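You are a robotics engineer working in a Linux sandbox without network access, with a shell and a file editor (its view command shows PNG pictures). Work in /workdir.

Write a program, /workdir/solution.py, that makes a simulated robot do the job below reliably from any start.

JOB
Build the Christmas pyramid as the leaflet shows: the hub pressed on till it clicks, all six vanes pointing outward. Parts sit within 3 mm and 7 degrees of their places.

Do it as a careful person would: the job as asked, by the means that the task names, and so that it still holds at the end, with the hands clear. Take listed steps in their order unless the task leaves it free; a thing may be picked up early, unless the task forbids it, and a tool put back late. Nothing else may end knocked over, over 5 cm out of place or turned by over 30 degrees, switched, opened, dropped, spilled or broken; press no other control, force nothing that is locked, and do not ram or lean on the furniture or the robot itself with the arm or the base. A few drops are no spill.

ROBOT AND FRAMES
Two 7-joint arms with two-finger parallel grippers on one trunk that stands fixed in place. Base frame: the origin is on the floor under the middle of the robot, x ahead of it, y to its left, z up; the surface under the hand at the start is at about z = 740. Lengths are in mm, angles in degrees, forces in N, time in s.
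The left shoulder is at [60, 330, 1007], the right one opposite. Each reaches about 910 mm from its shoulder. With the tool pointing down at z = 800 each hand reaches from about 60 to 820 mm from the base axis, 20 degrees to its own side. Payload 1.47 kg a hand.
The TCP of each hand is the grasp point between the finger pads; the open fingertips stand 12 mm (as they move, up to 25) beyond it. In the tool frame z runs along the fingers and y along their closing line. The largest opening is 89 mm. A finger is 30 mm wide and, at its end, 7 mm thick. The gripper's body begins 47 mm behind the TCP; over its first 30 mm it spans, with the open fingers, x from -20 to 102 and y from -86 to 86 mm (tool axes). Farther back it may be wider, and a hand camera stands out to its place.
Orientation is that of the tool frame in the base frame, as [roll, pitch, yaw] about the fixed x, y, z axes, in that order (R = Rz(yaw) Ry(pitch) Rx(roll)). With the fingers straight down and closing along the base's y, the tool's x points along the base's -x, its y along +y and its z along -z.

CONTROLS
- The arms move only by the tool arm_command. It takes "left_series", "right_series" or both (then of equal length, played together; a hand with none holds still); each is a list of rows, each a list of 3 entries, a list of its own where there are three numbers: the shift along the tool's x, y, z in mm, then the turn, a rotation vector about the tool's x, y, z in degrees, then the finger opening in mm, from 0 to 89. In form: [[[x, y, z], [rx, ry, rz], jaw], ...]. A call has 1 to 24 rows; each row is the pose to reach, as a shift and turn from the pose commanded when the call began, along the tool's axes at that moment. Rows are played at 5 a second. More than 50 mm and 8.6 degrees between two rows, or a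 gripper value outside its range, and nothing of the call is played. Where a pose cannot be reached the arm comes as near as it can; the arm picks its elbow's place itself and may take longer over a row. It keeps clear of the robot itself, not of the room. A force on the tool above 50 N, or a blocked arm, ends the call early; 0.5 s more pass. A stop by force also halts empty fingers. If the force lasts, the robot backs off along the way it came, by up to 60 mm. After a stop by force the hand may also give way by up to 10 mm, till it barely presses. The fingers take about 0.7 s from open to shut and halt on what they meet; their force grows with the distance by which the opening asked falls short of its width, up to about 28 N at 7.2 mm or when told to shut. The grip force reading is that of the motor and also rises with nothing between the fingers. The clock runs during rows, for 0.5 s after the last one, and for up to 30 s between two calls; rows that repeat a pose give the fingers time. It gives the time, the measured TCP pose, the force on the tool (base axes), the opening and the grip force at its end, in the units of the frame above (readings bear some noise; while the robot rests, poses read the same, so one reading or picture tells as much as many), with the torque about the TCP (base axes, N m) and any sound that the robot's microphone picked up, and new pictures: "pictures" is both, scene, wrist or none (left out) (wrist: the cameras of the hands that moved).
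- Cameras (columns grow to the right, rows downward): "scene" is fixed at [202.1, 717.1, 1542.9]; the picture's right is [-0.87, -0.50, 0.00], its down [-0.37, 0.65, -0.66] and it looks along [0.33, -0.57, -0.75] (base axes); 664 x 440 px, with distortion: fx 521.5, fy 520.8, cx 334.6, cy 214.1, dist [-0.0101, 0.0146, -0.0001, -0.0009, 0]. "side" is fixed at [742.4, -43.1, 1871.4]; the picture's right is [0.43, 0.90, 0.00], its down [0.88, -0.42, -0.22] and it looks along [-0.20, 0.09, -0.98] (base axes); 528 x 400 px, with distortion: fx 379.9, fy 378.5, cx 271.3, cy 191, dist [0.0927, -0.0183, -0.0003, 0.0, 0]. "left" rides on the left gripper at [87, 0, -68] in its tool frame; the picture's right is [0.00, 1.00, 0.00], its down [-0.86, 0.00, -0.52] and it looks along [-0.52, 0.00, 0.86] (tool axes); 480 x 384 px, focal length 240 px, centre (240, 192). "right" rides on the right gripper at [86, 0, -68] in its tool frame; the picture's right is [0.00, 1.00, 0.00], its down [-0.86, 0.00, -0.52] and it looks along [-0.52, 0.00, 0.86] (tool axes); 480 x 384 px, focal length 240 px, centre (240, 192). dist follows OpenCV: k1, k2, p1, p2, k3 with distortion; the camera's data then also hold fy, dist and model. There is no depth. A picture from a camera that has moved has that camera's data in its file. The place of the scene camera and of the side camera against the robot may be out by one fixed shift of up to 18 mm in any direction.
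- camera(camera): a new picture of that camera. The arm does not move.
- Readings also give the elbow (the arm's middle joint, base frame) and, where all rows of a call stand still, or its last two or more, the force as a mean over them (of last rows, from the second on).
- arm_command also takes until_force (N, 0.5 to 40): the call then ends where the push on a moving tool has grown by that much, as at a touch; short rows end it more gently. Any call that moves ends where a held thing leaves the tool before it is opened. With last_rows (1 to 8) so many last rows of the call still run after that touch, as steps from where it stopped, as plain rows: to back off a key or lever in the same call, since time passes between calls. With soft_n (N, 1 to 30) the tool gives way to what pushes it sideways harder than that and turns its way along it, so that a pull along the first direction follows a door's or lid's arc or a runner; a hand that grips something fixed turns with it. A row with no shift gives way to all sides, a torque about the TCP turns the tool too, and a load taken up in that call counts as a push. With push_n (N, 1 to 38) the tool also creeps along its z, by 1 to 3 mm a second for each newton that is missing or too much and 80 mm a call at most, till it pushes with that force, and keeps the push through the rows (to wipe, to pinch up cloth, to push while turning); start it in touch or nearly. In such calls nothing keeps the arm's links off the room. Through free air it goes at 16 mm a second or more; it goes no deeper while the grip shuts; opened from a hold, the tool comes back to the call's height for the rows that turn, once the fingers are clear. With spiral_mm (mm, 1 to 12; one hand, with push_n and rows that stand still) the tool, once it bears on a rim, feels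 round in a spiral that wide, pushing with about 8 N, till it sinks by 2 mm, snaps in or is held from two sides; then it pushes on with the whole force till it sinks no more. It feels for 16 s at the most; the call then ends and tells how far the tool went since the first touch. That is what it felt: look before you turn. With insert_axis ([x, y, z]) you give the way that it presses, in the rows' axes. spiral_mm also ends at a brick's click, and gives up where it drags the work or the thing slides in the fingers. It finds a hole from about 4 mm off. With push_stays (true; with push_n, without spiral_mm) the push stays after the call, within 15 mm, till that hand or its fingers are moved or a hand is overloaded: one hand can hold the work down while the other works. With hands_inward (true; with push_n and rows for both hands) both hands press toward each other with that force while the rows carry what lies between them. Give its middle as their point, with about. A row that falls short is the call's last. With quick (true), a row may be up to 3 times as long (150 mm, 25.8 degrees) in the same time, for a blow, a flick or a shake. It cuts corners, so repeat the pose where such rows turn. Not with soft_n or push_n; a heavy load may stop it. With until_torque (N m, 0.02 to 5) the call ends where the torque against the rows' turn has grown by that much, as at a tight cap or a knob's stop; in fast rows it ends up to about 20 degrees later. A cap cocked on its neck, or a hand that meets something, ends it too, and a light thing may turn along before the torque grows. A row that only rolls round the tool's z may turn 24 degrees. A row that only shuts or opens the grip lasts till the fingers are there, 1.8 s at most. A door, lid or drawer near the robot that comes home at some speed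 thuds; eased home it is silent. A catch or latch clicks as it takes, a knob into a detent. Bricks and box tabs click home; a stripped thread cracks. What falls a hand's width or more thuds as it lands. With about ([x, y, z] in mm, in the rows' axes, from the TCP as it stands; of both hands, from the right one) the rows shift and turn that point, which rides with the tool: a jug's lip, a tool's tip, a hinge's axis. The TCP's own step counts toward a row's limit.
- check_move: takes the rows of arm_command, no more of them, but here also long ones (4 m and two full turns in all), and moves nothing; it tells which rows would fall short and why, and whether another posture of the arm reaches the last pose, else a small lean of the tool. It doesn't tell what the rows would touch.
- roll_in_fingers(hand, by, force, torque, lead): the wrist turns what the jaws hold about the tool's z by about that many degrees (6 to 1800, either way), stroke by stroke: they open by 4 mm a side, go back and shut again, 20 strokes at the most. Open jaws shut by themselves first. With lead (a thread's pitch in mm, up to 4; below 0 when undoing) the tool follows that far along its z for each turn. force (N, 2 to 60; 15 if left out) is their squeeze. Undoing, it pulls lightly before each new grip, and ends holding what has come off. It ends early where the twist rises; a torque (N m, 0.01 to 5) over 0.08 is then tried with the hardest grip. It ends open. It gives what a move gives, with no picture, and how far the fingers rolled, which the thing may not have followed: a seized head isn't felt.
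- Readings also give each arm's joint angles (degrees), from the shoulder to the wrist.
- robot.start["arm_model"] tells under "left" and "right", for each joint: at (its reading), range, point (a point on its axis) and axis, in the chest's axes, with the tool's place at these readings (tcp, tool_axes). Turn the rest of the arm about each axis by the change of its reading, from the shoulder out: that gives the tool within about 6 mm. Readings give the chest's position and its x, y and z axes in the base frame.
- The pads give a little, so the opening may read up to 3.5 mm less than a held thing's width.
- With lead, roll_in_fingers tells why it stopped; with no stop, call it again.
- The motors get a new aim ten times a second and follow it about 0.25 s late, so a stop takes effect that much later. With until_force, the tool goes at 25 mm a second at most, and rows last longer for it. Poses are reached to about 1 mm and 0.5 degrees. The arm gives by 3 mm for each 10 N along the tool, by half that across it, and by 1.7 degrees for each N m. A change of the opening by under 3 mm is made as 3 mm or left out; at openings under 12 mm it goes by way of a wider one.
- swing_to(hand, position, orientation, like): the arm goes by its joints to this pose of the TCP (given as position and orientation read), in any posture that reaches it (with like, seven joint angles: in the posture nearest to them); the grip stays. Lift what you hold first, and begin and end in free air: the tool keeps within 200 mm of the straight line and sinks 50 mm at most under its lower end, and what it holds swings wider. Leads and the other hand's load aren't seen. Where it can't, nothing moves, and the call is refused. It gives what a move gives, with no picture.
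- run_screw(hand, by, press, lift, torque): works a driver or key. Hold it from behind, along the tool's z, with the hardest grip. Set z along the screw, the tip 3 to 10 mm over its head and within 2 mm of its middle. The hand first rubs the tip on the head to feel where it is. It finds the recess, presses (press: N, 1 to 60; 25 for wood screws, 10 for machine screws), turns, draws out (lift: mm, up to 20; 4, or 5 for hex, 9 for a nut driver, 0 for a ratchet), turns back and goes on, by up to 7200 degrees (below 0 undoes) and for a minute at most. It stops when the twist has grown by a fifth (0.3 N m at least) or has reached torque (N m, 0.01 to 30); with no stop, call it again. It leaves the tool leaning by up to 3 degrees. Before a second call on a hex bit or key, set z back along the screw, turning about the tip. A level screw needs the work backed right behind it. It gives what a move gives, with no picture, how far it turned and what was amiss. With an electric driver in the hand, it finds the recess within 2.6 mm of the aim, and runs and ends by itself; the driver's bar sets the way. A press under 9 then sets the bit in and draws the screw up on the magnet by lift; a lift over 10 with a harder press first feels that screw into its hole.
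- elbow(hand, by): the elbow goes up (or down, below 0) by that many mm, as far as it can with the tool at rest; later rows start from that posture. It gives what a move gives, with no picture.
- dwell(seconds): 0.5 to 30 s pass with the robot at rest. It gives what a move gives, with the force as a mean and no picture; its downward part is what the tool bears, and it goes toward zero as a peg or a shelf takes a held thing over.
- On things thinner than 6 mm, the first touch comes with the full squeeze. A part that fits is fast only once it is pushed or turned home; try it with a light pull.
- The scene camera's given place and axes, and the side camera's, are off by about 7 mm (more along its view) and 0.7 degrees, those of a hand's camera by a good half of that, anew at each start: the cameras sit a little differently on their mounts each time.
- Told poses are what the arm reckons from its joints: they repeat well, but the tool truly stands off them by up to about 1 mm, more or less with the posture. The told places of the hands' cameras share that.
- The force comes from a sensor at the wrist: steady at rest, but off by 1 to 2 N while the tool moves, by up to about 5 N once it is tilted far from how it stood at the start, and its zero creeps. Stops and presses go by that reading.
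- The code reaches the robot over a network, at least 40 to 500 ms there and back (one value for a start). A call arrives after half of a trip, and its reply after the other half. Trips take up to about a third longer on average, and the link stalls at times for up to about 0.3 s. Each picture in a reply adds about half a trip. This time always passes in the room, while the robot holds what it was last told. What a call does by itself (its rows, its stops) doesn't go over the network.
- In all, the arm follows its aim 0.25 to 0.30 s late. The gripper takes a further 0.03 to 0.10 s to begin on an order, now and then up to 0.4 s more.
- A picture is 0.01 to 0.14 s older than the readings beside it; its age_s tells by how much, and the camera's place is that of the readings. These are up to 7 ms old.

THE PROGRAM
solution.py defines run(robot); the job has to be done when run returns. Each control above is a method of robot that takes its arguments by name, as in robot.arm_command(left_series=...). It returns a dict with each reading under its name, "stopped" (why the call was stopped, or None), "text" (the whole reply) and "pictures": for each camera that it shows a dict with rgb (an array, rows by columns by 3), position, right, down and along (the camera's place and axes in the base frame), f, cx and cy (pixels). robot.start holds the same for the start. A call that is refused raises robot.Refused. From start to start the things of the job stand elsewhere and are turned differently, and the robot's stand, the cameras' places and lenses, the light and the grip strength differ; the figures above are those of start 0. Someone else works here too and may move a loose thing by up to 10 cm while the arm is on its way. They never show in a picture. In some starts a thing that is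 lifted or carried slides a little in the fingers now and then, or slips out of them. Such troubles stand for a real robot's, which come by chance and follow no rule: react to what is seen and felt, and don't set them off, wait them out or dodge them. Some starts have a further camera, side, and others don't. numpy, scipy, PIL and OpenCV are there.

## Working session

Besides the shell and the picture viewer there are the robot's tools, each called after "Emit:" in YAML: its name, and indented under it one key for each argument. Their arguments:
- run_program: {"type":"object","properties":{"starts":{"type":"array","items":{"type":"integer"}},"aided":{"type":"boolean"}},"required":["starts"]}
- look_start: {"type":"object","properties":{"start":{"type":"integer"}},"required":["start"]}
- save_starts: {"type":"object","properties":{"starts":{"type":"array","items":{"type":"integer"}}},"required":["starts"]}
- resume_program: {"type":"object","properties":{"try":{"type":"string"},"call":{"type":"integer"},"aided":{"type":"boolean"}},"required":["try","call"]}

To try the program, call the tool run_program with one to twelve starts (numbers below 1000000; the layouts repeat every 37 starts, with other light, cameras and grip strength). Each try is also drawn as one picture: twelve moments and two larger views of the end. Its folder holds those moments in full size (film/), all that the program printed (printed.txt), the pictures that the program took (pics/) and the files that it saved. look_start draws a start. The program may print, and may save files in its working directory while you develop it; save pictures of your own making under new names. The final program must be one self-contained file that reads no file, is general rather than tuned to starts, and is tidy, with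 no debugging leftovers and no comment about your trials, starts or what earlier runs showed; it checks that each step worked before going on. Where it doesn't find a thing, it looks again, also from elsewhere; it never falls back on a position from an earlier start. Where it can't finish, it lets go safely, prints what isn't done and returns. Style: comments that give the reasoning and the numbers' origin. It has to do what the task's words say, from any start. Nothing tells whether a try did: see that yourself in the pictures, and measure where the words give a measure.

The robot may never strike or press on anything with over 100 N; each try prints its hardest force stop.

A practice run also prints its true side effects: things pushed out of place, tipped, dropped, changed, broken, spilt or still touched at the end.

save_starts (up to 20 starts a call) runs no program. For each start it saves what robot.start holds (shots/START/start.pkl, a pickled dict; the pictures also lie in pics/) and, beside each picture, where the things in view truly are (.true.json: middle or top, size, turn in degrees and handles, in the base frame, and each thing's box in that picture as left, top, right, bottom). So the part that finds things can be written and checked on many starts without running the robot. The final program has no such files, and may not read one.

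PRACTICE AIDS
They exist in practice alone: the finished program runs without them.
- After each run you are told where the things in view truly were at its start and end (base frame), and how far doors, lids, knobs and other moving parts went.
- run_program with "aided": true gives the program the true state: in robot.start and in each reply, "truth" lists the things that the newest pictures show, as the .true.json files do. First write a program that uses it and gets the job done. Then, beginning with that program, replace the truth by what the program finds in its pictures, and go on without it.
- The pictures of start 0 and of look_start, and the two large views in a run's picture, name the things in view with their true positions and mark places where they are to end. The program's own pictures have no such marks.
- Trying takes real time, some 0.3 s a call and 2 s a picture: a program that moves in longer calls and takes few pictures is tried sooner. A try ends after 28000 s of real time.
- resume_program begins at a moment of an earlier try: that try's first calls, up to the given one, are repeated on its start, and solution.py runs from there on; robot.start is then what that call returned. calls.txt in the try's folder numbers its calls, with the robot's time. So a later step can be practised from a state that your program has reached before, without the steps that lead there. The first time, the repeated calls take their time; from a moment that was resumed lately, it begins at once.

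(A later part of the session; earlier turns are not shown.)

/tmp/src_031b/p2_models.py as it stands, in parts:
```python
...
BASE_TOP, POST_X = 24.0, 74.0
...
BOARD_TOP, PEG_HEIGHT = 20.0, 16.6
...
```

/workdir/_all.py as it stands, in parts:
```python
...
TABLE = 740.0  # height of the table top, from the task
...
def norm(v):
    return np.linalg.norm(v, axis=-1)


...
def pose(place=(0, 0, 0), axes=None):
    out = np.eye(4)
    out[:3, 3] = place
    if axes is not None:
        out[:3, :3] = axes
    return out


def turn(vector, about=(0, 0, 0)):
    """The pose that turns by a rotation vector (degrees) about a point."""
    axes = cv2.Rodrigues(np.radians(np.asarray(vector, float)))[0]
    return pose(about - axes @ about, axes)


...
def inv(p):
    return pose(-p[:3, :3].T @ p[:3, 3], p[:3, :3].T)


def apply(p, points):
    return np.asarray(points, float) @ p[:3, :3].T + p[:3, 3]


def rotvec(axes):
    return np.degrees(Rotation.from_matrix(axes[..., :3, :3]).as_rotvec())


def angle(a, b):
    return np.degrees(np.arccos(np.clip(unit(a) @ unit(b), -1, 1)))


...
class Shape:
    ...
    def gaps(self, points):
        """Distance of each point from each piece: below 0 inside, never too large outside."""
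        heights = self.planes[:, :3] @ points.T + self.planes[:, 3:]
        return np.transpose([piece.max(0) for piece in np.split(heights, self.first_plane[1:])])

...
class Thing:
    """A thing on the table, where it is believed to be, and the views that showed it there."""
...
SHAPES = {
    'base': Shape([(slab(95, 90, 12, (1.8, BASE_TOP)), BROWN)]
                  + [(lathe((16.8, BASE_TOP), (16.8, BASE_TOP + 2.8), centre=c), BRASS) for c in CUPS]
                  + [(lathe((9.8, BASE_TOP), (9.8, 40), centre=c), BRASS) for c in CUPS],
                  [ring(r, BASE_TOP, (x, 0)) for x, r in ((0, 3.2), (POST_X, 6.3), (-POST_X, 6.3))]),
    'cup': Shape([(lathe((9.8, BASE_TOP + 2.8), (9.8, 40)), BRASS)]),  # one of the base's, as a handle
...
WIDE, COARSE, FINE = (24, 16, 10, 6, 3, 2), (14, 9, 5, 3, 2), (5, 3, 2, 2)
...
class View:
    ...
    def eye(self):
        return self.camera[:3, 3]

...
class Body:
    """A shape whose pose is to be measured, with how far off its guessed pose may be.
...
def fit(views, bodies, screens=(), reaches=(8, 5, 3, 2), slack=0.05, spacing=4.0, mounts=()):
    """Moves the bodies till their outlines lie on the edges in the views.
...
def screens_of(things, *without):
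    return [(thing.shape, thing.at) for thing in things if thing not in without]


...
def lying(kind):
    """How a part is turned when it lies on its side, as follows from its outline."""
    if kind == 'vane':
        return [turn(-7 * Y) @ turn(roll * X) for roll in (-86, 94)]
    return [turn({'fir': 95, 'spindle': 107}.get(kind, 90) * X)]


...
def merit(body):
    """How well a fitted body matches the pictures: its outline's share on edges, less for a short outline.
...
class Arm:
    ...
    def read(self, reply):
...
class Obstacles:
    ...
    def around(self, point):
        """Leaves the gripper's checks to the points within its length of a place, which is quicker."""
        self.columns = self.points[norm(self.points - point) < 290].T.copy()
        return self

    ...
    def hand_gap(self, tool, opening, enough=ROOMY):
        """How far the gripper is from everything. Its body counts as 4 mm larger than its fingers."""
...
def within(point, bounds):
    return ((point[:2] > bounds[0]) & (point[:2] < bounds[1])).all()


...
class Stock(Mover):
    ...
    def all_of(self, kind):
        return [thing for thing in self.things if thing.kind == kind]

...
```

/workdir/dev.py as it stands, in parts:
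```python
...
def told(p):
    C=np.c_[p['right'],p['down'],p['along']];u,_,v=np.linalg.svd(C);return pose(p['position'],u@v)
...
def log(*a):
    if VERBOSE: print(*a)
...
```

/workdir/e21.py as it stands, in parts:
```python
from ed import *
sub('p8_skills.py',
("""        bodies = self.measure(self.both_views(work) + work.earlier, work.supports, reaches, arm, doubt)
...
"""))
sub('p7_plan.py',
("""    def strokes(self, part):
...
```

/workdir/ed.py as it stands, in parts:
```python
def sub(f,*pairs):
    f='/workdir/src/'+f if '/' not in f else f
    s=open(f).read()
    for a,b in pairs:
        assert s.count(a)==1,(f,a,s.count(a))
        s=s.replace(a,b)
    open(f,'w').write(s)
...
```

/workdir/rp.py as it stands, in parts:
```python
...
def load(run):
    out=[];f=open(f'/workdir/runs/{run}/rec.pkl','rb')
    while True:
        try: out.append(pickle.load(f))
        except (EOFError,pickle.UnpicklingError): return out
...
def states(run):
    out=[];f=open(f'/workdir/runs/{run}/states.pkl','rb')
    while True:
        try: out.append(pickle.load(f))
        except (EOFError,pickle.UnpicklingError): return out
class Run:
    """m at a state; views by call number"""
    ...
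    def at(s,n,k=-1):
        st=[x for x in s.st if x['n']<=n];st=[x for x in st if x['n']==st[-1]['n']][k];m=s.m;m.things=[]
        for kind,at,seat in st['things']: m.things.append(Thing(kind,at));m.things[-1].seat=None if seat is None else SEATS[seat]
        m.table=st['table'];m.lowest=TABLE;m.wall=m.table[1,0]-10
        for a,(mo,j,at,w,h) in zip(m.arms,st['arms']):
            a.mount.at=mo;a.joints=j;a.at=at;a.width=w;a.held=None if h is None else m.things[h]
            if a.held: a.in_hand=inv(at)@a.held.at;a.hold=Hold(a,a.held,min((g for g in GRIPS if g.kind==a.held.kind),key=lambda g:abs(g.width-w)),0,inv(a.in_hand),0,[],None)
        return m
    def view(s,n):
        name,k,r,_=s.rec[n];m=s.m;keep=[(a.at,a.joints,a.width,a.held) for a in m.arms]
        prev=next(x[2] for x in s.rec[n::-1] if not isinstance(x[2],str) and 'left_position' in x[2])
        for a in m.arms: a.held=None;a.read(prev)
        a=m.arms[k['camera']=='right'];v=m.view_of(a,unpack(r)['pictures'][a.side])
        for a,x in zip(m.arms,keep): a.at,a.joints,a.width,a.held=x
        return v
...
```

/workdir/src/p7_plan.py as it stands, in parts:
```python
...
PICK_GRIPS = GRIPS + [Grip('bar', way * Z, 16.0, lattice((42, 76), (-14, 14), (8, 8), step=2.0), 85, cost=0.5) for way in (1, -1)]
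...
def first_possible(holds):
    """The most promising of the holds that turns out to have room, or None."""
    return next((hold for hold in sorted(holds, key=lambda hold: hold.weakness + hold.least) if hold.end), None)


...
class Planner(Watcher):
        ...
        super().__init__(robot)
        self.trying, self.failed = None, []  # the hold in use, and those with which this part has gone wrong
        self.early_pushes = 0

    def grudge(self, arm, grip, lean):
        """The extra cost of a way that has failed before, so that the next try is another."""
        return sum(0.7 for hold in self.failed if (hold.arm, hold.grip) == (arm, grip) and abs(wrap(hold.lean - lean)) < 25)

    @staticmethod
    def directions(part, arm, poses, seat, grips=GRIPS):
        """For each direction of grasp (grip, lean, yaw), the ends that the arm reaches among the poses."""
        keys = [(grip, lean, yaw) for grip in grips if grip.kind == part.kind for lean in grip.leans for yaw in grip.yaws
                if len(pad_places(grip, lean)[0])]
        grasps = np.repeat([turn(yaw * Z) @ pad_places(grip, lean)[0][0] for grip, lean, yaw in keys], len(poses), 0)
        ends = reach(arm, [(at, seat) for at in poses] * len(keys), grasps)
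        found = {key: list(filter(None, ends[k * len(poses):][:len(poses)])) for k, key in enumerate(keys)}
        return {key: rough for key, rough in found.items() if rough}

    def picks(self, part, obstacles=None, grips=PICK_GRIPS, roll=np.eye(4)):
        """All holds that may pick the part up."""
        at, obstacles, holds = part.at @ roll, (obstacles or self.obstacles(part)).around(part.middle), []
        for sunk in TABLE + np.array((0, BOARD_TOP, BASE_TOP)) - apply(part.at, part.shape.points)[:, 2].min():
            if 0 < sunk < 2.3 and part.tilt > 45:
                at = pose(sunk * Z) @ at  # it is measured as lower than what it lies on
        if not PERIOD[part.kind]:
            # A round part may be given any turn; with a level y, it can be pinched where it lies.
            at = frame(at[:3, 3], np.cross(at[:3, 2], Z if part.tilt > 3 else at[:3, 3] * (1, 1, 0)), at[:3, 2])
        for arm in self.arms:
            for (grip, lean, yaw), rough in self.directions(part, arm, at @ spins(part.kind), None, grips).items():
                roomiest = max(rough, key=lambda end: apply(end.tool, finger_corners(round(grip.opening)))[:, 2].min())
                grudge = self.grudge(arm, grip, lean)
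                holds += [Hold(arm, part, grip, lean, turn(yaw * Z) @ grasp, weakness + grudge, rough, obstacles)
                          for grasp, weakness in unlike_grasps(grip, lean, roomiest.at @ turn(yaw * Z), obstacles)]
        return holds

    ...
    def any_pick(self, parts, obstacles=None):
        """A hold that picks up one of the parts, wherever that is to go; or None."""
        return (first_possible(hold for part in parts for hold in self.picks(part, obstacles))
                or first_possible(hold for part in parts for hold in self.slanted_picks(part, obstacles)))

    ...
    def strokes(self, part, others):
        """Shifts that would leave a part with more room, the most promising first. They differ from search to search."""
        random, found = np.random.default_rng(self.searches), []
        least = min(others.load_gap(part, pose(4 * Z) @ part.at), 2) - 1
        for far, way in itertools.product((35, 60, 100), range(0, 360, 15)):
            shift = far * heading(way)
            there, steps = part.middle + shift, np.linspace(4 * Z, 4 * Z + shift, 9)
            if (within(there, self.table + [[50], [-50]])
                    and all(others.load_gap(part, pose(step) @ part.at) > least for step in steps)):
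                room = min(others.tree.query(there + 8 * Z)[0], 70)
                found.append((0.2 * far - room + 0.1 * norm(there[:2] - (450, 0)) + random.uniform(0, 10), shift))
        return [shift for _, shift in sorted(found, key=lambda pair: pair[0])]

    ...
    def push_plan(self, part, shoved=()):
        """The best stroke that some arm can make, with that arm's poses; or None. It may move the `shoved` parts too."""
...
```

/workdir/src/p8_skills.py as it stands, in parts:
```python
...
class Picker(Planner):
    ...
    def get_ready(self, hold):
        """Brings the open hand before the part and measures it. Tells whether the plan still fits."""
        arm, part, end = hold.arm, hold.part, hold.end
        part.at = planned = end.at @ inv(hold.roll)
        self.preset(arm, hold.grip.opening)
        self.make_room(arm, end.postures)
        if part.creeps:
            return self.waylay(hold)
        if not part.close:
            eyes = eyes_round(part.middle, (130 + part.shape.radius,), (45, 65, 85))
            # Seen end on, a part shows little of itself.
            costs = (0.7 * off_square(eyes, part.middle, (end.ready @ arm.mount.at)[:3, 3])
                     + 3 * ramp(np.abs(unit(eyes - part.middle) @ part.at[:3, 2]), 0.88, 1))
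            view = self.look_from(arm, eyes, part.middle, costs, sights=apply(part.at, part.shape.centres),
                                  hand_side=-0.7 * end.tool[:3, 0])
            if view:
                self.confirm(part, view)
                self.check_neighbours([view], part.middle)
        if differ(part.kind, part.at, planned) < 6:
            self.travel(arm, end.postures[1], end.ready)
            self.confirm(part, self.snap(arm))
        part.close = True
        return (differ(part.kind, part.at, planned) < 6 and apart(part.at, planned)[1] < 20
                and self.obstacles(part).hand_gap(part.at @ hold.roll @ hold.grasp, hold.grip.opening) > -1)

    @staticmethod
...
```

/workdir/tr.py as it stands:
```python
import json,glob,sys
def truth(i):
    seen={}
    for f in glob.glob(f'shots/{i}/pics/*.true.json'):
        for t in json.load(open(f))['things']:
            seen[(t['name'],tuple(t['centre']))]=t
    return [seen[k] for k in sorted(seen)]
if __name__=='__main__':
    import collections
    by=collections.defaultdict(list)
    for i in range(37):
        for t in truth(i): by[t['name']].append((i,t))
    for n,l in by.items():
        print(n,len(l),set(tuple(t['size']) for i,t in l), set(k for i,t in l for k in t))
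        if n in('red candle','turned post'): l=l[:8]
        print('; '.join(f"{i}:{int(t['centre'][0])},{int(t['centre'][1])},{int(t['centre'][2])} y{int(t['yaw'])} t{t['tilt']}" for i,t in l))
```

```bash
cd /workdir && cat > q44.py <<'E'
from rp import *
import re,collections
rows=[]
for run in sorted(glob.glob('runs/02[5-9]*')+glob.glob('runs/03*')):
    L=open(run+'/log.txt').read().split('\n');S=states(run[5:])
    for i,l in enumerate(L[:-3]):
        if ' reach_in short' in l and ' pinch ' in L[i+1] and 'held merit' in L[i+2] and re.match(r'\d+ \[',L[i-1]):
            n=int(l.split()[0]);n2=int(L[i+2].split()[0]);a=[x for x in S if x['n']==n][0];b=[x for x in S if x['n']==n2][0]
            k=[j for j,A in enumerate(b['arms']) if A[4] is not None]
            if len(k)!=1: continue
            k=k[0];h=b['arms'][k][4];kind,at2,_=b['things'][h];kind1,at1,_=a['things'][h]
            if kind1!=kind: continue
            P=SHAPES[kind].points;low=apply(at1,P)[:,2].min()-TABLE
            true=a['arms'][k][2]@inv(b['arms'][k][2])@at2
            low2=apply(true,P)[:,2].min()-TABLE;mid=SHAPES[kind].middle
            dz=(apply(true,mid)-apply(at1,mid))[2]
            if low<4: rows.append((kind+('L' if angle(at1[:3,2],Z)>45 else 'U'),low,low2,dz,norm(at1[:2,3]-(60,330-660*k)),run[5:],n,float(l.split()[3])))
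import pickle;pickle.dump(rows,open('/tmp/low.pkl','wb'))
for kind in sorted({r[0] for r in rows}):
    A=np.array([r[1:5] for r in rows if r[0]==kind],float)
    print(kind,len(A),'low pct',np.percentile(A[:,0],[1,10,50,90,99]),'after',np.percentile(A[:,1],[10,50,90]))
    for lo,hi in((-9,-2.3),(-2.3,-1.5),(-1.5,-.7),(-.7,.3),(.3,4)):
        s=(A[:,0]>lo)&(A[:,0]<=hi)
        if s.sum(): print('     low in',lo,hi,s.sum(),'mean %.1f dz %.1f +- %.1f dist %.0f'%(A[s,0].mean(),np.median(A[s,2]),A[s,2].std(),A[s,3].mean()))
E
OMP_NUM_THREADS=1 python q44.py
```

```text
barL 1 low pct [-0.54 -0.54 -0.54 -0.54 -0.54] after [-2.08 -2.08 -2.08]
     low in -0.7 0.3 1 mean -0.5 dz -1.1 +- 0.0 dist 405
barU 74 low pct [-2.   -1.03 -0.51  0.08  0.69] after [-1.55 -0.62  0.01]
     low in -9 -2.3 1 mean -3.4 dz 0.7 +- 0.0 dist 598
     low in -2.3 -1.5 1 mean -1.5 dz 0.8 +- 0.0 dist 518
     low in -1.5 -0.7 24 mean -0.9 dz -0.1 +- 1.9 dist 490
     low in -0.7 0.3 43 mean -0.3 dz -0.2 +- 0.5 dist 495
     low in 0.3 4 5 mean 0.5 dz -0.4 +- 0.4 dist 502
candleU 2 low pct [2.95 3.01 3.25 3.49 3.55] after [3.38 3.43 3.48]
     low in 0.3 4 2 mean 3.3 dz 0.3 +- 0.4 dist 752
firL 27 low pct [-0.72 -0.38 -0.03  0.57  0.63] after [-0.13  0.2   0.85]
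     low in -1.5 -0.7 1 mean -0.8 dz 0.4 +- 0.0 dist 673
     low in -0.7 0.3 17 mean -0.2 dz 0.2 +- 0.2 dist 523
     low in 0.3 4 9 mean 0.5 dz 0.1 +- 0.5 dist 610
firU 190 low pct [-2.   -1.12 -0.44  0.2   1.03] after [-0.74  0.07  0.65]
     low in -9 -2.3 1 mean -3.1 dz 0.3 +- 0.0 dist 675
     low in -2.3 -1.5 3 mean -1.9 dz 0.7 +- 0.3 dist 663
     low in -1.5 -0.7 55 mean -1.0 dz 0.4 +- 0.3 dist 596
     low in -0.7 0.3 117 mean -0.3 dz 0.5 +- 0.3 dist 560
     low in 0.3 4 14 mean 0.8 dz 0.2 +- 0.2 dist 639
hubU 71 low pct [-1.48 -0.53 -0.2   0.25  1.03] after [-0.56  0.    0.63]
     low in -2.3 -1.5 1 mean -2.1 dz 0.5 +- 0.0 dist 542
     low in -1.5 -0.7 2 mean -1.0 dz 0.3 +- 0.2 dist 441
     low in -0.7 0.3 61 mean -0.2 dz 0.2 +- 0.3 dist 592
     low in 0.3 4 7 mean 0.7 dz 0.2 +- 0.5 dist 576
postU 10 low pct [2.82 3.16 3.67 3.85 3.88] after [3.08 3.61 4.02]
     low in 0.3 4 10 mean 3.6 dz -0.1 +- 0.4 dist 600
spindleU 54 low pct [-1.   -0.35  0.18  0.55  1.6 ] after [-0.73  0.05  0.93]
     low in -1.5 -0.7 2 mean -1.0 dz -0.7 +- 0.2 dist 642
     low in -0.7 0.3 33 mean -0.0 dz -0.1 +- 0.7 dist 631
     low in 0.3 4 19 mean 0.7 dz -0.3 +- 0.4 dist 563
vaneL 290 low pct [-1.66 -0.68  0.02  0.73  1.64] after [-0.89  0.13  1.18]
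     low in -9 -2.3 2 mean -2.9 dz 0.0 +- 0.5 dist 619
     low in -2.3 -1.5 4 mean -1.6 dz 0.5 +- 0.5 dist 762
     low in -1.5 -0.7 21 mean -0.9 dz 0.2 +- 1.2 dist 618
     low in -0.7 0.3 184 mean -0.1 dz 0.2 +- 0.8 dist 595
     low in 0.3 4 79 mean 0.7 dz 0.1 +- 0.7 dist 630
vaneU 66 low pct [-2.98 -0.76 -0.04  0.73  1.84] after [-1.07 -0.08  0.9 ]
     low in -9 -2.3 2 mean -3.0 dz 0.3 +- 0.3 dist 663
     low in -1.5 -0.7 6 mean -0.9 dz 0.3 +- 0.8 dist 646
     low in -0.7 0.3 42 mean -0.1 dz -0.0 +- 0.7 dist 623
     low in 0.3 4 16 mean 0.8 dz 0.1 +- 0.6 dist 628
```

```bash
cd /workdir && python - <<'E'
import pickle,numpy as np,collections
rows=pickle.load(open('/tmp/low.pkl','rb'))
D=collections.defaultdict(list)
for r in rows:
    if r[0] not in('candleU','postU'): D[r[5]].append(r)
for k,v in sorted(D.items(),key=lambda kv:np.mean([r[1] for r in kv[1]]))[:4]+sorted(D.items(),key=lambda kv:np.mean([r[1] for r in kv[1]]))[-3:]:
    print(k,'%.1f'%np.mean([r[1] for r in v]),[(r[0],round(r[1],1),round(r[3],1),r[7]) for r in v].__repr__().replace('np.float64','').replace('(','').replace("'",''))
E
sed -n '/def calibrate/,/^    def [a-z_]*(self/p' src/p5_motion.py src/p6_stock.py | head -60; grep -n "lower to\|held merit\|seated" runs/032_start186/log.txt | head -40 | cut -c1-110
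```

```text
032_start186 -1.2 [spindleU, 0.1), -0.4), 0.9), firU, -3.1), 0.3), 0.8), firU, -0.1), 0.3), 0.2), firU, -0.3), 0.5), 0.5), barU, -3.4), 0.7), 0.8), hubU, -2.1), 0.5), 1.0), vaneU, 3.2), 0.1), 0.4), vaneL, -0.1), -0.3), 0.9), vaneL, -2.6), -0.4), 0.7), vaneU, -2.8), 0.1), 0.3), vaneL, -1.6), -0.4), 0.6)]
029_start157 -0.7 [spindleU, -1.0), -0.5), 0.5), firU, -2.1), 0.2), 0.0), firU, -0.9), 0.0), 0.4), firU, -0.4), 1.0), 0.5), barU, -0.7), -0.3), 0.5), hubU, -1.2), 0.1), 0.4), vaneU, -0.6), -0.4), 0.4), vaneL, -0.1), -0.2), 0.7), vaneL, -0.3), 0.7), 0.8), vaneL, -1.2), -0.0), 1.0), vaneL, -0.7), 0.2), 0.4), vaneL, 0.4), 0.2), 1.1)]
030_start167 -0.6 [firU, -0.9), 0.6), 0.4), firU, -0.9), -0.8), 0.9), firU, -0.8), 0.6), 0.6), barU, -1.2), 0.8), 0.7), hubU, -0.8), 0.6), 1.0), hubU, -0.5), -0.1), 0.5), vaneL, -0.8), 0.1), 0.7), vaneL, -0.9), 0.3), 0.8), vaneL, -0.4), 0.2), 1.3), vaneU, 0.2), 0.2), 1.0), vaneL, 0.5), -0.6), 0.5)]
031_start178 -0.6 [firU, -0.6), 0.2), 0.7), firU, -1.2), 0.4), 0.8), firU, -0.9), 0.2), 0.9), barU, -0.8), -0.6), 1.2), hubU, -0.7), 0.3), 0.3), vaneL, -0.7), 0.3), 0.5), vaneL, -0.3), -0.2), 0.2), vaneL, -0.4), 0.3), 0.4), vaneL, 0.3), -0.4), 0.5)]
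029_start175 0.4 [spindleU, 0.2), 0.1), 0.6), firU, 1.0), 0.3), 0.7), firU, 0.5), 0.7), 0.6), firU, -0.4), 0.5), 1.0), barU, -0.6), -0.0), 0.7), hubU, -0.2), 1.0), 1.6), vaneU, 0.7), 0.5), 0.6), vaneL, 1.6), 0.2), 0.2), vaneL, 0.4), -0.1), 0.7), vaneL, 1.1), 0.4), 0.3), vaneL, 0.4), 0.1), 0.6)]
028_start135 0.5 [spindleU, 0.6), 1.1), 0.8), firU, 0.8), 0.2), 0.5), firU, 0.2), 0.4), 0.6), firU, 0.5), 0.6), 0.6), barU, 0.7), 0.1), 0.5), hubU, 0.9), 0.2), 1.0), vaneU, 0.3), 0.1), 0.6), vaneL, 0.5), 1.0), 1.0), vaneL, -0.1), -0.5), 0.6), vaneL, 0.7), -0.5), 0.1), vaneL, 0.4), 0.5), 1.2), vaneL, 0.1), -0.5), 1.1)]
028_start137 0.8 [firU, 1.2), 0.2), 0.8), firU, -0.5), 0.3), 0.4), firL, -0.2), 0.1), 0.6), barU, 0.7), -0.9), 0.3), hubU, -0.1), 0.3), 0.3), hubU, 1.4), 0.2), 1.3), vaneL, 1.5), 0.5), 0.6), vaneL, -0.6), 1.8), 1.2), vaneL, 1.0), 1.0), 1.4), vaneL, 2.3), 0.8), 0.5), vaneL, 1.6), 0.2), 0.9)]
    def calibrate(self):
        """Finds each hand camera's true place from the outlines of its own fingers at three openings."""
        views = []
        for opening in (25, 55, OPEN):
            rows = [[[0, 0, 0], [0, 0, 0], opening]] * 2
            reply = self.robot.arm_command(left_series=rows, right_series=rows, pictures='none')
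            for arm in self.arms:
                arm.read(reply)
            for arm in self.arms:
                picture, width = self.robot.camera(camera=arm.side)['pictures'][arm.side], round(arm.width, 1)
                views.append(self.view_of(arm, picture))
                self.finger_views[View(picture, np.eye(4), arm.mount, [(links(width), np.eye(4))], arm.cloth)] = pads(width)
        self.fit_mounts([], [], WIDE)
        return views[-2:]

    def fit_mounts(self, views, things, reaches):
35:109 held merit 0.94 [ 0.2 -0.2 0.2 -0.3 0.1 0.2] width 16.0
43:135 lower to -2.0 got -0.3 [0.5 0.3 1.2]
45:143 seated merit 0.96 [-0. -0.1 -0.4] [-0. 0.3 0.1]
54:164 held merit 0.84 [-0.2 -0. -0.5 -0.3 -0.5 0.2] width 20.4
62:184 lower to -2.0 got -0.7 [2.3 0. 2.4]
64:192 seated merit 0.88 [-0.6 0.4 0.1] [0.1 0.5 0. ]
73:209 held merit 0.81 [ 0.1 -0. -0.2 0.1 0.4 0.1] width 20.8
82:232 lower to -2.0 got -0.7 [-0.2 0.6 1.4]
84:240 seated merit 0.82 [ 0.4 -0.1 -1.2] [-1.2 -0.9 0. ]
93:257 held merit 0.80 [-0. -0. -0.5 -0.3 0.6 -0. ] width 20.8
102:279 lower to -2.0 got -1.0 [-0.5 -1.2 2. ]
104:287 seated merit 0.81 [-2. 2.5 -0.3] [ 1.2 -0.8 0. ]
113:304 held merit 0.70 [ 0.3 -0.1 -0.1 -0. -0.3 -0. ] width 20.8
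121:329 lower to -2.0 got -0.5 [-0.4 0. 1.7]
123:337 seated merit 0.94 [-0.1 0.2 -0.4] [ 0.1 0.1 -0. ]
132:354 held merit 0.80 [ 0.1 -0. -0.3 -0.1 -0.1 0. ] width 20.4
140:382 lower to -2.0 got -0.7 [0. 0.5 2.1]
142:390 seated merit 0.93 [ 0.1 0.1 -0.8] [-0.1 0.4 -0. ]
155:413 held merit 0.90 [-0.3 0.1 -0.8 0.6 -0. -0.1] width 28.0
163:444 lower to 29.0 got 28.9 [ 1.4 -0.6 0.2]
168:456 lower to -2.0 got -1.0 [ 1.4 -0.4 2.3]
170:464 seated merit 0.94 [ 0.1 -0.4 -1.1] [1.3 0.3 0.3]
187:513 held merit 0.81 [ 1.1 0. -0.9 0.1 1.3 -0.1] width 14.0
194:531 lower to -2.0 got -0.5 [ 0.9 -1.8 3.4]
196:539 seated merit 0.86 [ 2.5 -0.3 -0.4] [ 0.3 -2. -0. ]
204:557 held merit 0.83 [ 0.6 0. -0.9 -0. 1.6 0. ] width 13.6
210:576 lower to -2.0 got -0.2 [ 1.2 -2.4 4.4]
212:584 seated merit 0.84 [0.4 0.2 0.6] [ 0.8 -0.4 0. ]
220:600 held merit 0.81 [-0.2 -0. -0.6 -0.3 1. 0.1] width 14.0
228:626 lower to -2.0 got 0.1 [-0.9 -0.4 3.7]
230:634 seated merit 0.87 [ 0.9 -0. -0.7] [-0.5 0.2 -0. ]
238:650 held merit 0.84 [-0.1 -0.1 -0.5 -0.5 0.8 0.2] width 14.0
245:669 lower to -2.0 got 0.1 [-0.6 0.3 3. ]
247:677 seated merit 0.80 [ 0.4 0.6 -0.1] [0.5 0.2 0. ]
255:695 held merit 0.96 [ 0.1 -0. -0.6 -0.2 0. 0.2] width 62.0
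264:718 lower to -2.0 got 1.0 [ 0.2 -1.3 4.7]
277:736 seated merit 0.97 [ 0.1 0.2 -0. ] [-0.1 -0.1 -0.4]
286:756 held merit 0.78 [-0. -0. -0.1 0.3 0. -0.2] width 6.0
296:780 lower to -2.0 got 0.6 [ 1. -1. 4.2]
298:788 seated merit 0.85 [-0.2 -0.1 0.6] [0.1 3.6 0.4]
```

```bash
cd /workdir && sed -n '/def fit_mounts/,/def confirm_xx/p' src/p6_stock.py | head -110; grep -n "^def fit" -A75 src/p3_vision.py
```

```text
    def fit_mounts(self, views, things, reaches):
        """The fingers fix a camera's place well but its aim less so; large things seen from all round fix that."""
        fingers = Body(pads(OPEN), np.eye(4), np.full(6, 0.001))
        fingers.shape_in = self.finger_views.get
        bodies = [Body(thing.shape, thing.at, (5, 5, 0.5, 0.1, 0.1, 2)) for thing in things]
        for body in bodies:
            body.shape_in = dict.fromkeys(views, body.shape).get
        fit([*self.finger_views, *views], [fingers, *bodies], reaches=reaches,
            slack=[0.001] * len(self.finger_views) + [0.3] * len(views), mounts=[arm.mount for arm in self.arms])
        for thing, body in zip(things, bodies):
            self.update(thing, body.at)

    def look_or_clear(self, arm, *where, **wishes):
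        """As look_from; if the other arm is in the way, it goes home first."""
        view = self.look_from(arm, *where, **wishes)
        if view is None and self.park(self.other(arm)):
            view = self.look_from(arm, *where, **wishes)
        return view

    def survey(self, shift=0.0):
        """Pictures of the whole table from 380 mm over it, each arm taking its own side.

        The gripper is held on a different side for each, which shows up errors in the camera's aim.
        """
        views, wall, middle = [], self.table[1, 0], self.table[:, 1].mean()
        for arm in self.arms:
            out = np.sign(arm.chain.shoulder[1]) * Y
            if not arm.held:
                self.preset(arm, OPEN)
            for before, aside, hand_side in ((420, 110, -out), (610, 120, -X), (610, 370, -X), (400, 380, out)):
                target = np.array([wall - before + 40 + shift, middle, TABLE]) + (aside + shift) * out
                eyes = [target + (-back, 0, up) for up in (380, 440) for back in (40, 120, 200)]
                views.append(self.look_or_clear(arm, eyes, target, (0, 1, 2, 1.5, 2.5, 3.5), hand_side=1.5 * hand_side))
        return [view for view in views if view]

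    def look_round(self, target, count, distances, elevations, sights=None):
        """Pictures of a place from sides that differ, each by whichever free hand has the better view."""
        views, eyes = [], eyes_round(target, distances, elevations, 30)
        free = [arm for arm in self.arms if not arm.held]
        for _ in range(count):
            costs = norm(eyes - target) / 150 + sum(off_square(eyes, target, view.eye) for view in views[-1:])
            for view in views:
                costs = costs + 4 * ramp(unit(eyes - target) @ unit(view.eye - target), 0.3, 1)
            arm = min(free, key=lambda arm: next(self.viewpoints(arm, eyes, target, costs, sights), (np.inf,))[0])
            self.preset(arm, OPEN)
            views += filter(None, [self.look_or_clear(arm, eyes, target, costs, sights=sights)])
        return views

    def fly_high(self):
        """While a thing may be anywhere, the hands stay over the tallest: the spindle, or the pyramid."""
        tops = [apply(thing.at, thing.shape.points)[:, 2].max() for thing in self.things if thing.seat]
        self.keep_over = max([TABLE + 195, *tops])

    def sought(self):
        return any(self.missing(kind) for kind in (*ORDER, 'base'))

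    def first_look(self):
        """Finds the table, the large things on it, and then the parts."""
        self.fly_high()
        views = self.calibrate()
        self.table = find_table(views)
        if self.table is None:
            raise Mishap('the table is not to be seen')
        self.wall = self.table[1, 0] - 150  # the leaflet's upper edge is some 100 mm from the wall
        views += self.survey()
        self.table = find_table(views)
        self.find_slabs(views)
        self.fit_mounts(views, [thing for thing in self.things if thing.kind != 'leaflet'], (6, 4, 3, 2, 2))
        self.find_missing(views, self.table)
        if self.sought() and not any(thing.creeps for thing in self.things):
            self.search()

    def search(self):
        """Looks for what is amiss: round where it was last seen, over the whole table, and into the pyramid.

        Each search takes other viewpoints than the one before.
        """
        log('search', [k for k in SHAPES if k != 'cup' and self.missing(k)], self.last_seen)
        spot, shift = self.last_seen, (0, 40, -40, 80, -80)[self.searches % 5]
        self.searches += 1
        self.fly_high()
        if spot is not None:
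            spot = np.r_[spot[:2] + shift / 2, TABLE + 30]
            self.take_stock(self.look_round(spot, 4, (330, 400, 470), (50, 65, 80)), square_round(spot, 200))
        if spot is None or self.sought():
            self.take_stock(self.survey(shift or 20), self.table)
        self.keep_over = None
        for base in self.all_of('base') if self.sought() else ():
            views = self.look_round(base.middle + (70 + shift / 2) * Z, 4, (280, 350), (25, 40, 55))
            self.take_stock(views, square_round(base.middle, 170), top=TABLE + 250)
        self.last_seen = None
        log(' found; missing', [k for k in SHAPES if k != 'cup' and self.missing(k)])

    def take_stock(self, views, bounds, top=TABLE + 60):
        """Brings the list of things up to date within bounds."""
        bounds = np.clip(bounds, *self.table)
        self.refind_base(views)
        self.refind_rotor(views)
        self.review(views, bounds)
        self.find_missing(views, bounds, top)

    def refind_base(self, views):
        """Measures the base again. If it has been moved, all that is built on it has gone along."""
        for base in self.all_of('base'):
            def fitted(at):
                return fit(views, [self.body_of(Thing('base', at))], screens_of(others), COARSE, slack=0.5, spacing=6)[0]

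            others = [thing for thing in self.things if thing not in (base, *self.riders(base))]
            body = fitted(base.at)
            found = merit(body) < 0.6 and body.length > 400 and find_slab('base', views, others, self.table)
196:def fit(views, bodies, screens=(), reaches=(8, 5, 3, 2), slack=0.05, spacing=4.0, mounts=()):
197-    """Moves the bodies till their outlines lie on the edges in the views.
198-
199-    Each round looks for edges within a shorter reach (pixels) and solves a robust least squares
200-    problem. Every view after the first may shift by about `slack` mm, since two arms, or two
201-    postures of one, do not reckon quite alike. Leaves in each body the share of its outline that
202-    lies on edges (support), and that outline's length in pixels.
203-    `mounts` are bodies that stand for the hand cameras, if their places are to be measured too.
204-    """
205-    free = [*bodies, *mounts]
206-    first_shift = 6 * len(free)
207-    doubt = np.concatenate([body.doubt for body in free] + [np.repeat(np.r_[0.01, np.broadcast_to(slack, len(views))[1:]], 3)])
208-    shifts = np.zeros((len(views), 3))
209-    for reach in reaches:
210-        found = []
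211-        for (v, view), (k, body) in itertools.product(enumerate(views), enumerate(bodies)):
212-            moved = pose(shifts[v])
213-            at = moved @ body.at
214-            if not body.shape_in(view) or not view.may_show(body.shape, at):
215-                continue
216-            others = [(other.shape, moved @ other.at) for other in bodies if other is not body and other.shape_in(view)]
217-            points, normal, colour, weight = outline(view, body.shape_in(view), at, [*screens, *others], spacing)
218-            if not len(points):
219-                continue
220-            uv, depth = view.project(apply(at, points))
221-            # Pixels along the normal for each mm that the point moves, in the camera's axes.
222-            pull = np.c_[normal * view.f, -(normal * (uv - view.centre)).sum(1)] / depth[:, None]
223-            row = np.zeros((len(points), len(doubt)))
224-            row[:, 6 * k:6 * k + 6] = body.rates(points, pull @ view.camera[:3, :3].T @ at[:3, :3])
225-            row[:, first_shift + 3 * v:first_shift + 3 * v + 3] = pull @ view.camera[:3, :3].T
226-            if view.mount in mounts:
227-                m = 6 * free.index(view.mount)
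228-                row[:, m:m + 6] = -view.mount.rates(apply(inv(view.camera) @ at, points), pull)
229-            found.append((row, *find_edges(view, uv, normal, colour, reach), weight, np.full(len(points), k)))
230-        if not found:
231-            for body in bodies:
232-                body.support, body.length = 0.0, 0.0
233-            return bodies
234-        row, place, worth, weight, owner = map(np.concatenate, zip(*found))
235-        strayed = np.concatenate([body.strayed() for body in free] + [shifts.ravel()])
236-        step, every = np.zeros(len(doubt)), np.arange(len(row))
237-        for width in reach * np.array([0.8, 0.55, 0.4, 0.3, 0.25]):
238-            miss = place - (row @ step)[:, None]
239-            trust = worth / (1 + (miss / width) ** 2) ** 2
240-            best = trust.argmax(1)
241-            # Neighbouring samples err alike, so each counts as if it were good to 0.7 px only.
242-            weighted = row.T * (weight * np.minimum(trust[every, best], 1) / 0.7 ** 2)
243-            information = weighted @ row + np.diag(doubt ** -2.0)
244-            step = np.linalg.solve(information, weighted @ place[every, best] - strayed / doubt ** 2)
245-        for k, body in enumerate(free):
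246-            body.nudge(step[6 * k:6 * k + 6])
247-        shifts += step[first_shift:].reshape(-1, 3)
248-    on_edge = (ramp(worth, 0.08, 0.3) * ramp(np.abs(place - (row @ step)[:, None]), 1.4, 0.7)).max(1)
249-    for k, body in enumerate(free):
250-        mine = weight * (owner == k)
251-        body.length = mine.sum() * spacing
252-        body.support = (mine * on_edge).sum() / max(mine.sum(), 1e-6)
253-    return bodies
254-
255-
256-def cloth_colour(rgb):
257-    """The colour of the green table in a picture, or None where too little of it shows."""
258-    r, g, b = np.moveaxis(rgb[::3, ::3].astype(float) + 1, 2, 0)
259-    green = (g > 1.12 * r) & (g < 1.9 * r) & (g > 1.02 * b) & (g > 70)
260-    if green.mean() < 0.03:
261-        return None
262-    lit = green & (g >= np.percentile(g[green], 40))
263-    return np.array([np.median(channel[lit]) for channel in (r, g, b)])
264-
265-
266-def colour_map(rgb, cloth, which):
267-    """How well each pixel fits one of the kit's colours, from 0 to 255.
268-
269-    Colours are taken as logarithmic ratios to the table's, which removes a camera's cast and gain.
270-    The bounds lie halfway between the ranges that the kit's colours take in light and in shade.
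271-    """
```

```bash
cd /workdir && cat > q45.py <<'E'
from rp import *
import sys
for run in sys.argv[1:]:
    R=Run(run);st=R.st
    told_={s:inv(pose(R.rec[0][2][s+'_position'],Rotation.from_euler('xyz',R.rec[0][2][s+'_orientation'],degrees=True).as_matrix()))@told(R.rec[0][2]['pictures'][s]) for s in('left','right')}
    for k,s in enumerate(('left','right')):
        mo=st[-1]['arms'][k][0];d=inv(told_[s])@mo
        print(run,s,'mount',np.round(mo[:3,3],1),'vs told',np.round(mo[:3,3]-told_[s][:3,3],1),np.round(rotvec(d),2))
    # the base's height as each hand measures it in close views
    R.view(next(i for i in range(8,40) if R.rec[i][0]=='camera'))
    for kind in ('base','dark board'):
      for side in('left','right'):
        out=[]
        for n in [n for n in range(8,470) if R.rec[n][0]=='camera' and R.rec[n][1]['camera']==side][::2]:
            m=R.at(max(n,st[0]['n']));v=R.view(n);b=m.all_of(kind)[0]
            if norm(v.eye-b.middle)>470: continue
            r=fit([v],[Body(b.shape,b.at,(5,5,5,1,1,1))],screens_of(m.things,b),COARSE,spacing=5)[0]
            if r.length>500 and merit(r)>.7: out.append('%d:%s'%(n,np.round(r.at[:3,3]-b.at[:3,3],1)))
        print(kind,side,' '.join(out[:14]))
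E
OMP_NUM_THREADS=1 python q45.py 032_start186 025_start149
```

```text
032_start186 left mount [ 81.6  -2.5 -62.5] vs told [-4.9 -1.8  5.5] [-0.47 -0.24 -0.12]
032_start186 right mount [ 91.6  -0.4 -72.8] vs told [ 4.7 -0.9 -5.3] [-0.49 -0.14 -0.38]
base left 16:[-0.1 -0.4  0.5] 68:[ 0.1 -0.7  0.3] 89:[-0.1 -1.   0.1] 126:[ 0.4 -0.7  1.7] 137:[ 0.1 -0.3 -0.5] 168:[ 1.1  0.6 -0.6] 181:[ 1.   0.4 -0.7] 192:[ 1.   0.3 -0.7] 219:[ 1.1  0.2 -0.1] 228:[ 0.7  0.5 -0.2] 239:[ 0.9 -0.  -0.1] 266:[ 0.8  0.6 -0.2] 275:[ 0.9  0.5 -0.1] 286:[ 0.9  0.5 -0.2]
base right 29:[-0.4  0.7 -1.1] 65:[-2.1  0.3 -3.5] 86:[-1.3 -0.6 -2.4] 112:[-0.1 -0.2 -1.1] 132:[-0.2  0.4 -3.4] 143:[-0.3  0.7 -3.3] 175:[-0.3 -0.  -2.5] 186:[-0.3  0.4 -2.3] 213:[-0.7  0.9 -3.7] 229:[-0.3  1.1 -3.9] 240:[-0.3  1.1 -3.9] 271:[-0.5  1.3 -4.4] 282:[-0.5  1.4 -4.3] 307:[-0.2 -0.1 -0.9]
dark board left 
dark board right 29:[-0.1 -0.5 -1.1] 35:[ 0.2  2.1 -2.3] 271:[-1.2  0.2 -4.3] 282:[-1.1  0.3 -4.3]
025_start149 left mount [ 85.1  -3.6 -69.2] vs told [-1.6 -4.3 -1. ] [-0.16  0.25 -0.17]
025_start149 right mount [ 82.6   1.8 -64.2] vs told [-3.4  2.9  3.5] [-0.25 -0.51  0.2 ]
base left 16:[ 0.2 -0.5 -0.4] 97:[-0.3 -1.9 -0.7] 108:[-0.3 -0.2 -0.8] 141:[-0.2 -0.3 -0.4] 154:[-0.4 -0.2 -0.4] 165:[-0.4 -0.3 -0.5] 192:[-0.2 -0.5 -0.6] 199:[-0.1 -0.3 -0.2] 210:[ 0.1 -0.5 -0.3] 246:[-0.2  0.1 -0.4] 257:[ 0.2  0.1 -0.3] 306:[-1.4 -1.6 -0.5] 315:[-0.1 -0.  -0.7] 326:[-0.1  0.1 -0.6]
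base right 9:[ 1.3  0.7 -0.9] 29:[ 2.7  1.7 -4. ] 109:[ 0.4  2.2 -0. ] 153:[-0.1  0.5  0.6] 164:[-0.2  0.6  0.3] 200:[0.8 1.6 0.7] 211:[0.9 1.6 0.7] 236:[0.3 2.1 0.1] 252:[0.3 2.1 0.2] 263:[0.2 2.2 0.1] 311:[ 1.2  1.7 -0.5] 322:[ 1.2  1.9 -0.6] 396:[ 0.3 -0.9  2.2] 461:[0.  0.9 0.3]
dark board left 
dark board right 35:[-0.2  1.   0.6]
```

```bash
cd /workdir && cp -r src /tmp/src_032 && cat > e22.py <<'E'
from ed import *
sub('p7_plan.py',
("""    def picks(self, part, obstacles=None, grips=PICK_GRIPS, roll=np.eye(4)):
        \"\"\"All holds that may pick the part up.\"\"\"
        at, obstacles, holds = part.at @ roll, (obstacles or self.obstacles(part)).around(part.middle), []
        for sunk in TABLE + np.array((0, BOARD_TOP, BASE_TOP)) - apply(part.at, part.shape.points)[:, 2].min():
            if 0 < sunk < 2.3 and part.tilt > 45:
                at = pose(sunk * Z) @ at  # it is measured as lower than what it lies on
""","""    @staticmethod
    def resting(part):
        \"\"\"The part's pose for judging gaps. If it is measured as sunk into what it rests on, that is the arm's error.\"\"\"
        lowest = apply(part.at, part.shape.points)[:, 2].min()
        levels = TABLE + np.array((0, BOARD_TOP, BASE_TOP) if part.tilt > 45 else (0,))
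        sunk = next((level - lowest for level in levels if 0 < level - lowest < 6), 0)
        return pose(sunk * Z) @ part.at

    def picks(self, part, obstacles=None, grips=PICK_GRIPS, roll=np.eye(4)):
        \"\"\"All holds that may pick the part up.\"\"\"
        at, obstacles, holds = self.resting(part) @ roll, (obstacles or self.obstacles(part)).around(part.middle), []
"""),
("""        random, found = np.random.default_rng(self.searches), []
""","""        def stretch(point):
            return min(norm(point - arm.chain.shoulder) for arm in self.arms)

        random, found = np.random.default_rng(self.searches), []
        farthest = max(stretch(part.middle), 820)  # in the last 90 mm of the arms' reach, few grasps are left
"""),
("""            if (within(there, self.table + [[50], [-50]])
""","""            if (within(there, self.table + [[50], [-50]]) and stretch(there) < farthest
"""))
sub('p8_skills.py',
("""                and self.obstacles(part).hand_gap(part.at @ hold.roll @ hold.grasp, hold.grip.opening) > -1)
""","""                and self.obstacles(part).hand_gap(self.resting(part) @ hold.roll @ hold.grasp, hold.grip.opening) > -1)
"""))
E
python e22.py; grep -n "BOARD_TOP *[,=]\|BASE_TOP *[,=]" src/p2_models.py; grep -n "^def lying" -A16 src/*.py; sed -n '/^def unlike_grasps/,/^def hands_gap/p' src/p7_plan.py
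cat > q46.py <<'E'
from rp import *
import sys
R=Run('032_start186');m=R.at(1115);m.things=[t for t in m.things if t.kind=='base' and 0];m.wall=1200
sh=m.arms[1].chain.shoulder
kind=sys.argv[1]
for j,L in enumerate(lying(kind)):
  print('pose',j)
  for d in (860,880,900,915,930,945):
    row=''
    for yaw in range(0,360,15):
        at=turn(yaw*Z)@L;p=apply(at,SHAPES[kind].points);x=np.sqrt(d*d-258**2-50**2)+sh[0]
        T=pose((*((x,-380)-apply(at,SHAPES[kind].middle)[:2]),TABLE-p[:,2].min()))@at;t=Thing(kind,T);m.things=[t]
        row+='P' if first_possible(m.picks(t)) else 's' if m.any_pick([t]) else '.'
    print(d,row,flush=True)
E
OMP_NUM_THREADS=1 python q46.py vane
```

```text
3:BASE_TOP, POST_X = 24.0, 74.0
7:BOARD_TOP, PEG_HEIGHT = 20.0, 16.6
20:                  [ring(r, BASE_TOP, (x, 0)) for x, r in ((0, 3.2), (POST_X, 6.3), (-POST_X, 6.3))]),
src/p3b_search.py:101:def lying(kind):
src/p3b_search.py-102-    """How a part is turned when it lies on its side, as follows from its outline."""
src/p3b_search.py-103-    if kind == 'vane':
src/p3b_search.py-104-        return [turn(-7 * Y) @ turn(roll * X) for roll in (-86, 94)]
src/p3b_search.py-105-    return [turn({'fir': 95, 'spindle': 107}.get(kind, 90) * X)]
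src/p3b_search.py-106-
src/p3b_search.py-107-
src/p3b_search.py-108-@lru_cache(maxsize=None)
src/p3b_search.py-109-def attitudes(kind):
src/p3b_search.py-110-    """Orientations to try for a part: upright ones, lying ones, and random ones for all the rest."""
src/p3b_search.py-111-    yaws = [turn(yaw * Z) for yaw in range(0, 360, 8)]
src/p3b_search.py-112-    return (np.array(yaws[:1 if PERIOD[kind] < 180 else None])[:, :3, :3],
src/p3b_search.py-113-            np.array([yaw @ rest for yaw in yaws for rest in lying(kind)])[:, :3, :3],
src/p3b_search.py-114-            Rotation.random(2000 if kind == 'vane' else 200, random_state=0).as_matrix())
src/p3b_search.py-115-
src/p3b_search.py-116-
src/p3b_search.py-117-def cover(kind, axes, places, views, maps):
def unlike_grasps(grip, lean, at=None, obstacles=None):
    """Yields a few grasps from one direction, with their costs; the fingers clear what the part lies on."""
    grasps, costs = pad_places(grip, lean)
    left = np.ones(len(grasps), bool)
    if obstacles:
        tools = at @ grasps
        corners = finger_corners(round(grip.opening)) @ tools[:, :3, :3].transpose(0, 2, 1) + tools[:, None, :3, 3]
        left = corners[..., 2].min(1) > TABLE + LEAST_GAP
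        left[left] = obstacles.flat_gaps(corners[left]).min(1) > LEAST_GAP
    for spacing in (3, 4, 5, 6, 8, 10, 12, 12):
        if left.any():
            k = left.argmax()
            left &= norm(grasps[:, :3, 3] - grasps[k, :3, 3]) > spacing
            yield grasps[k], costs[k]


def hands_gap(tool, opening, other, other_opening, detail=half_hand):
pose 0
860 PsPPPPPPPsPPPPPPPPPPPPPP
880 PsPPPPPP.ssPPPPPPPPPPPPP
900 s..PPPPP..sssPPPsssPPPPP
915 ...PPPP...ssssssss......
930 ....PP..................
945 ........................
pose 1
860 PsPPPPPPPsPPPPPPPPPPPPPP
880 PsPPPPPP.ssPPPPPPPPPPPPP
900 ss.PPPP...ssPPPPPsPPPPPP
915 ...PPPP...sssssssssPPP..
930 ........................
945 ........................
```

```bash
cd /workdir && python - <<'E'
from ed import *
sub('p7_plan.py',
("""        lowest = apply(part.at, part.shape.points)[:, 2].min()
        levels = TABLE + np.array((0, BOARD_TOP, BASE_TOP) if part.tilt > 45 else (0,))
        sunk = next((level - lowest for level in levels if 0 < level - lowest < 6), 0)
        return pose(sunk * Z) @ part.at
""","""        sunk = TABLE - apply(part.at, part.shape.points)[:, 2].min()
        for top in (BOARD_TOP, BASE_TOP):
            if 0 < sunk + top < 2.3 and part.tilt > 45:  # any more might be the step from the one to the other
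                sunk += top
        return pose(np.clip(sunk, 0, 4.5) * Z) @ part.at
"""))
E
cat > q46.py <<'E'
from rp import *
import sys
R=Run('032_start186');m=R.at(1115);m.things=[t for t in m.things if t.kind=='base' and 0];m.wall=1200;m.table=m.table+[[0,0],[100,0]]
sh=m.arms[1].chain.shoulder
kind=sys.argv[1]
for j,L in enumerate(lying(kind)[:1]):
  print('pose',j)
  for d in (880,900,915,930,945,960):
    row=''
    for yaw in range(0,360,20):
        at=turn(yaw*Z)@L;p=apply(at,SHAPES[kind].points);x=np.sqrt(d*d-258**2-50**2)+sh[0]
        T=pose((*((x,-380)-apply(at,SHAPES[kind].middle)[:2]),TABLE-p[:,2].min()))@at;t=Thing(kind,T);m.things=[t]
        if m.any_pick([t]): row+='   P';continue
        p=m.push_plan(t);row+='%4.0f'%(norm(t.middle+p[0]-sh)-d) if p else '   .'
    print(d,row,flush=True)
E
OMP_NUM_THREADS=1 python q46.py vane
```

```text
pose 0
880    P   P   P   P   P   P -10   P   P   P   P   P   P   P   P   P   P   P
900    P -18   P   P   P   P  -6   P   P   P   P   P   P   P   P   P   P   P
915  -10 -18   P   P   P   P  -6   .   P   P   P   P   P   .   .   .  -6  -6
930  -10  -1   .   P   P   .   .   .   .   .  -1  -1   .   .   .   .   .  -6
945    .   .   .   .   .   .   .   .   .   .   .   .   .   .   .   .   .   .
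960    .   .   .   .   .   .   .   .   .   .   .   .   .   .   .   .   .   .
```

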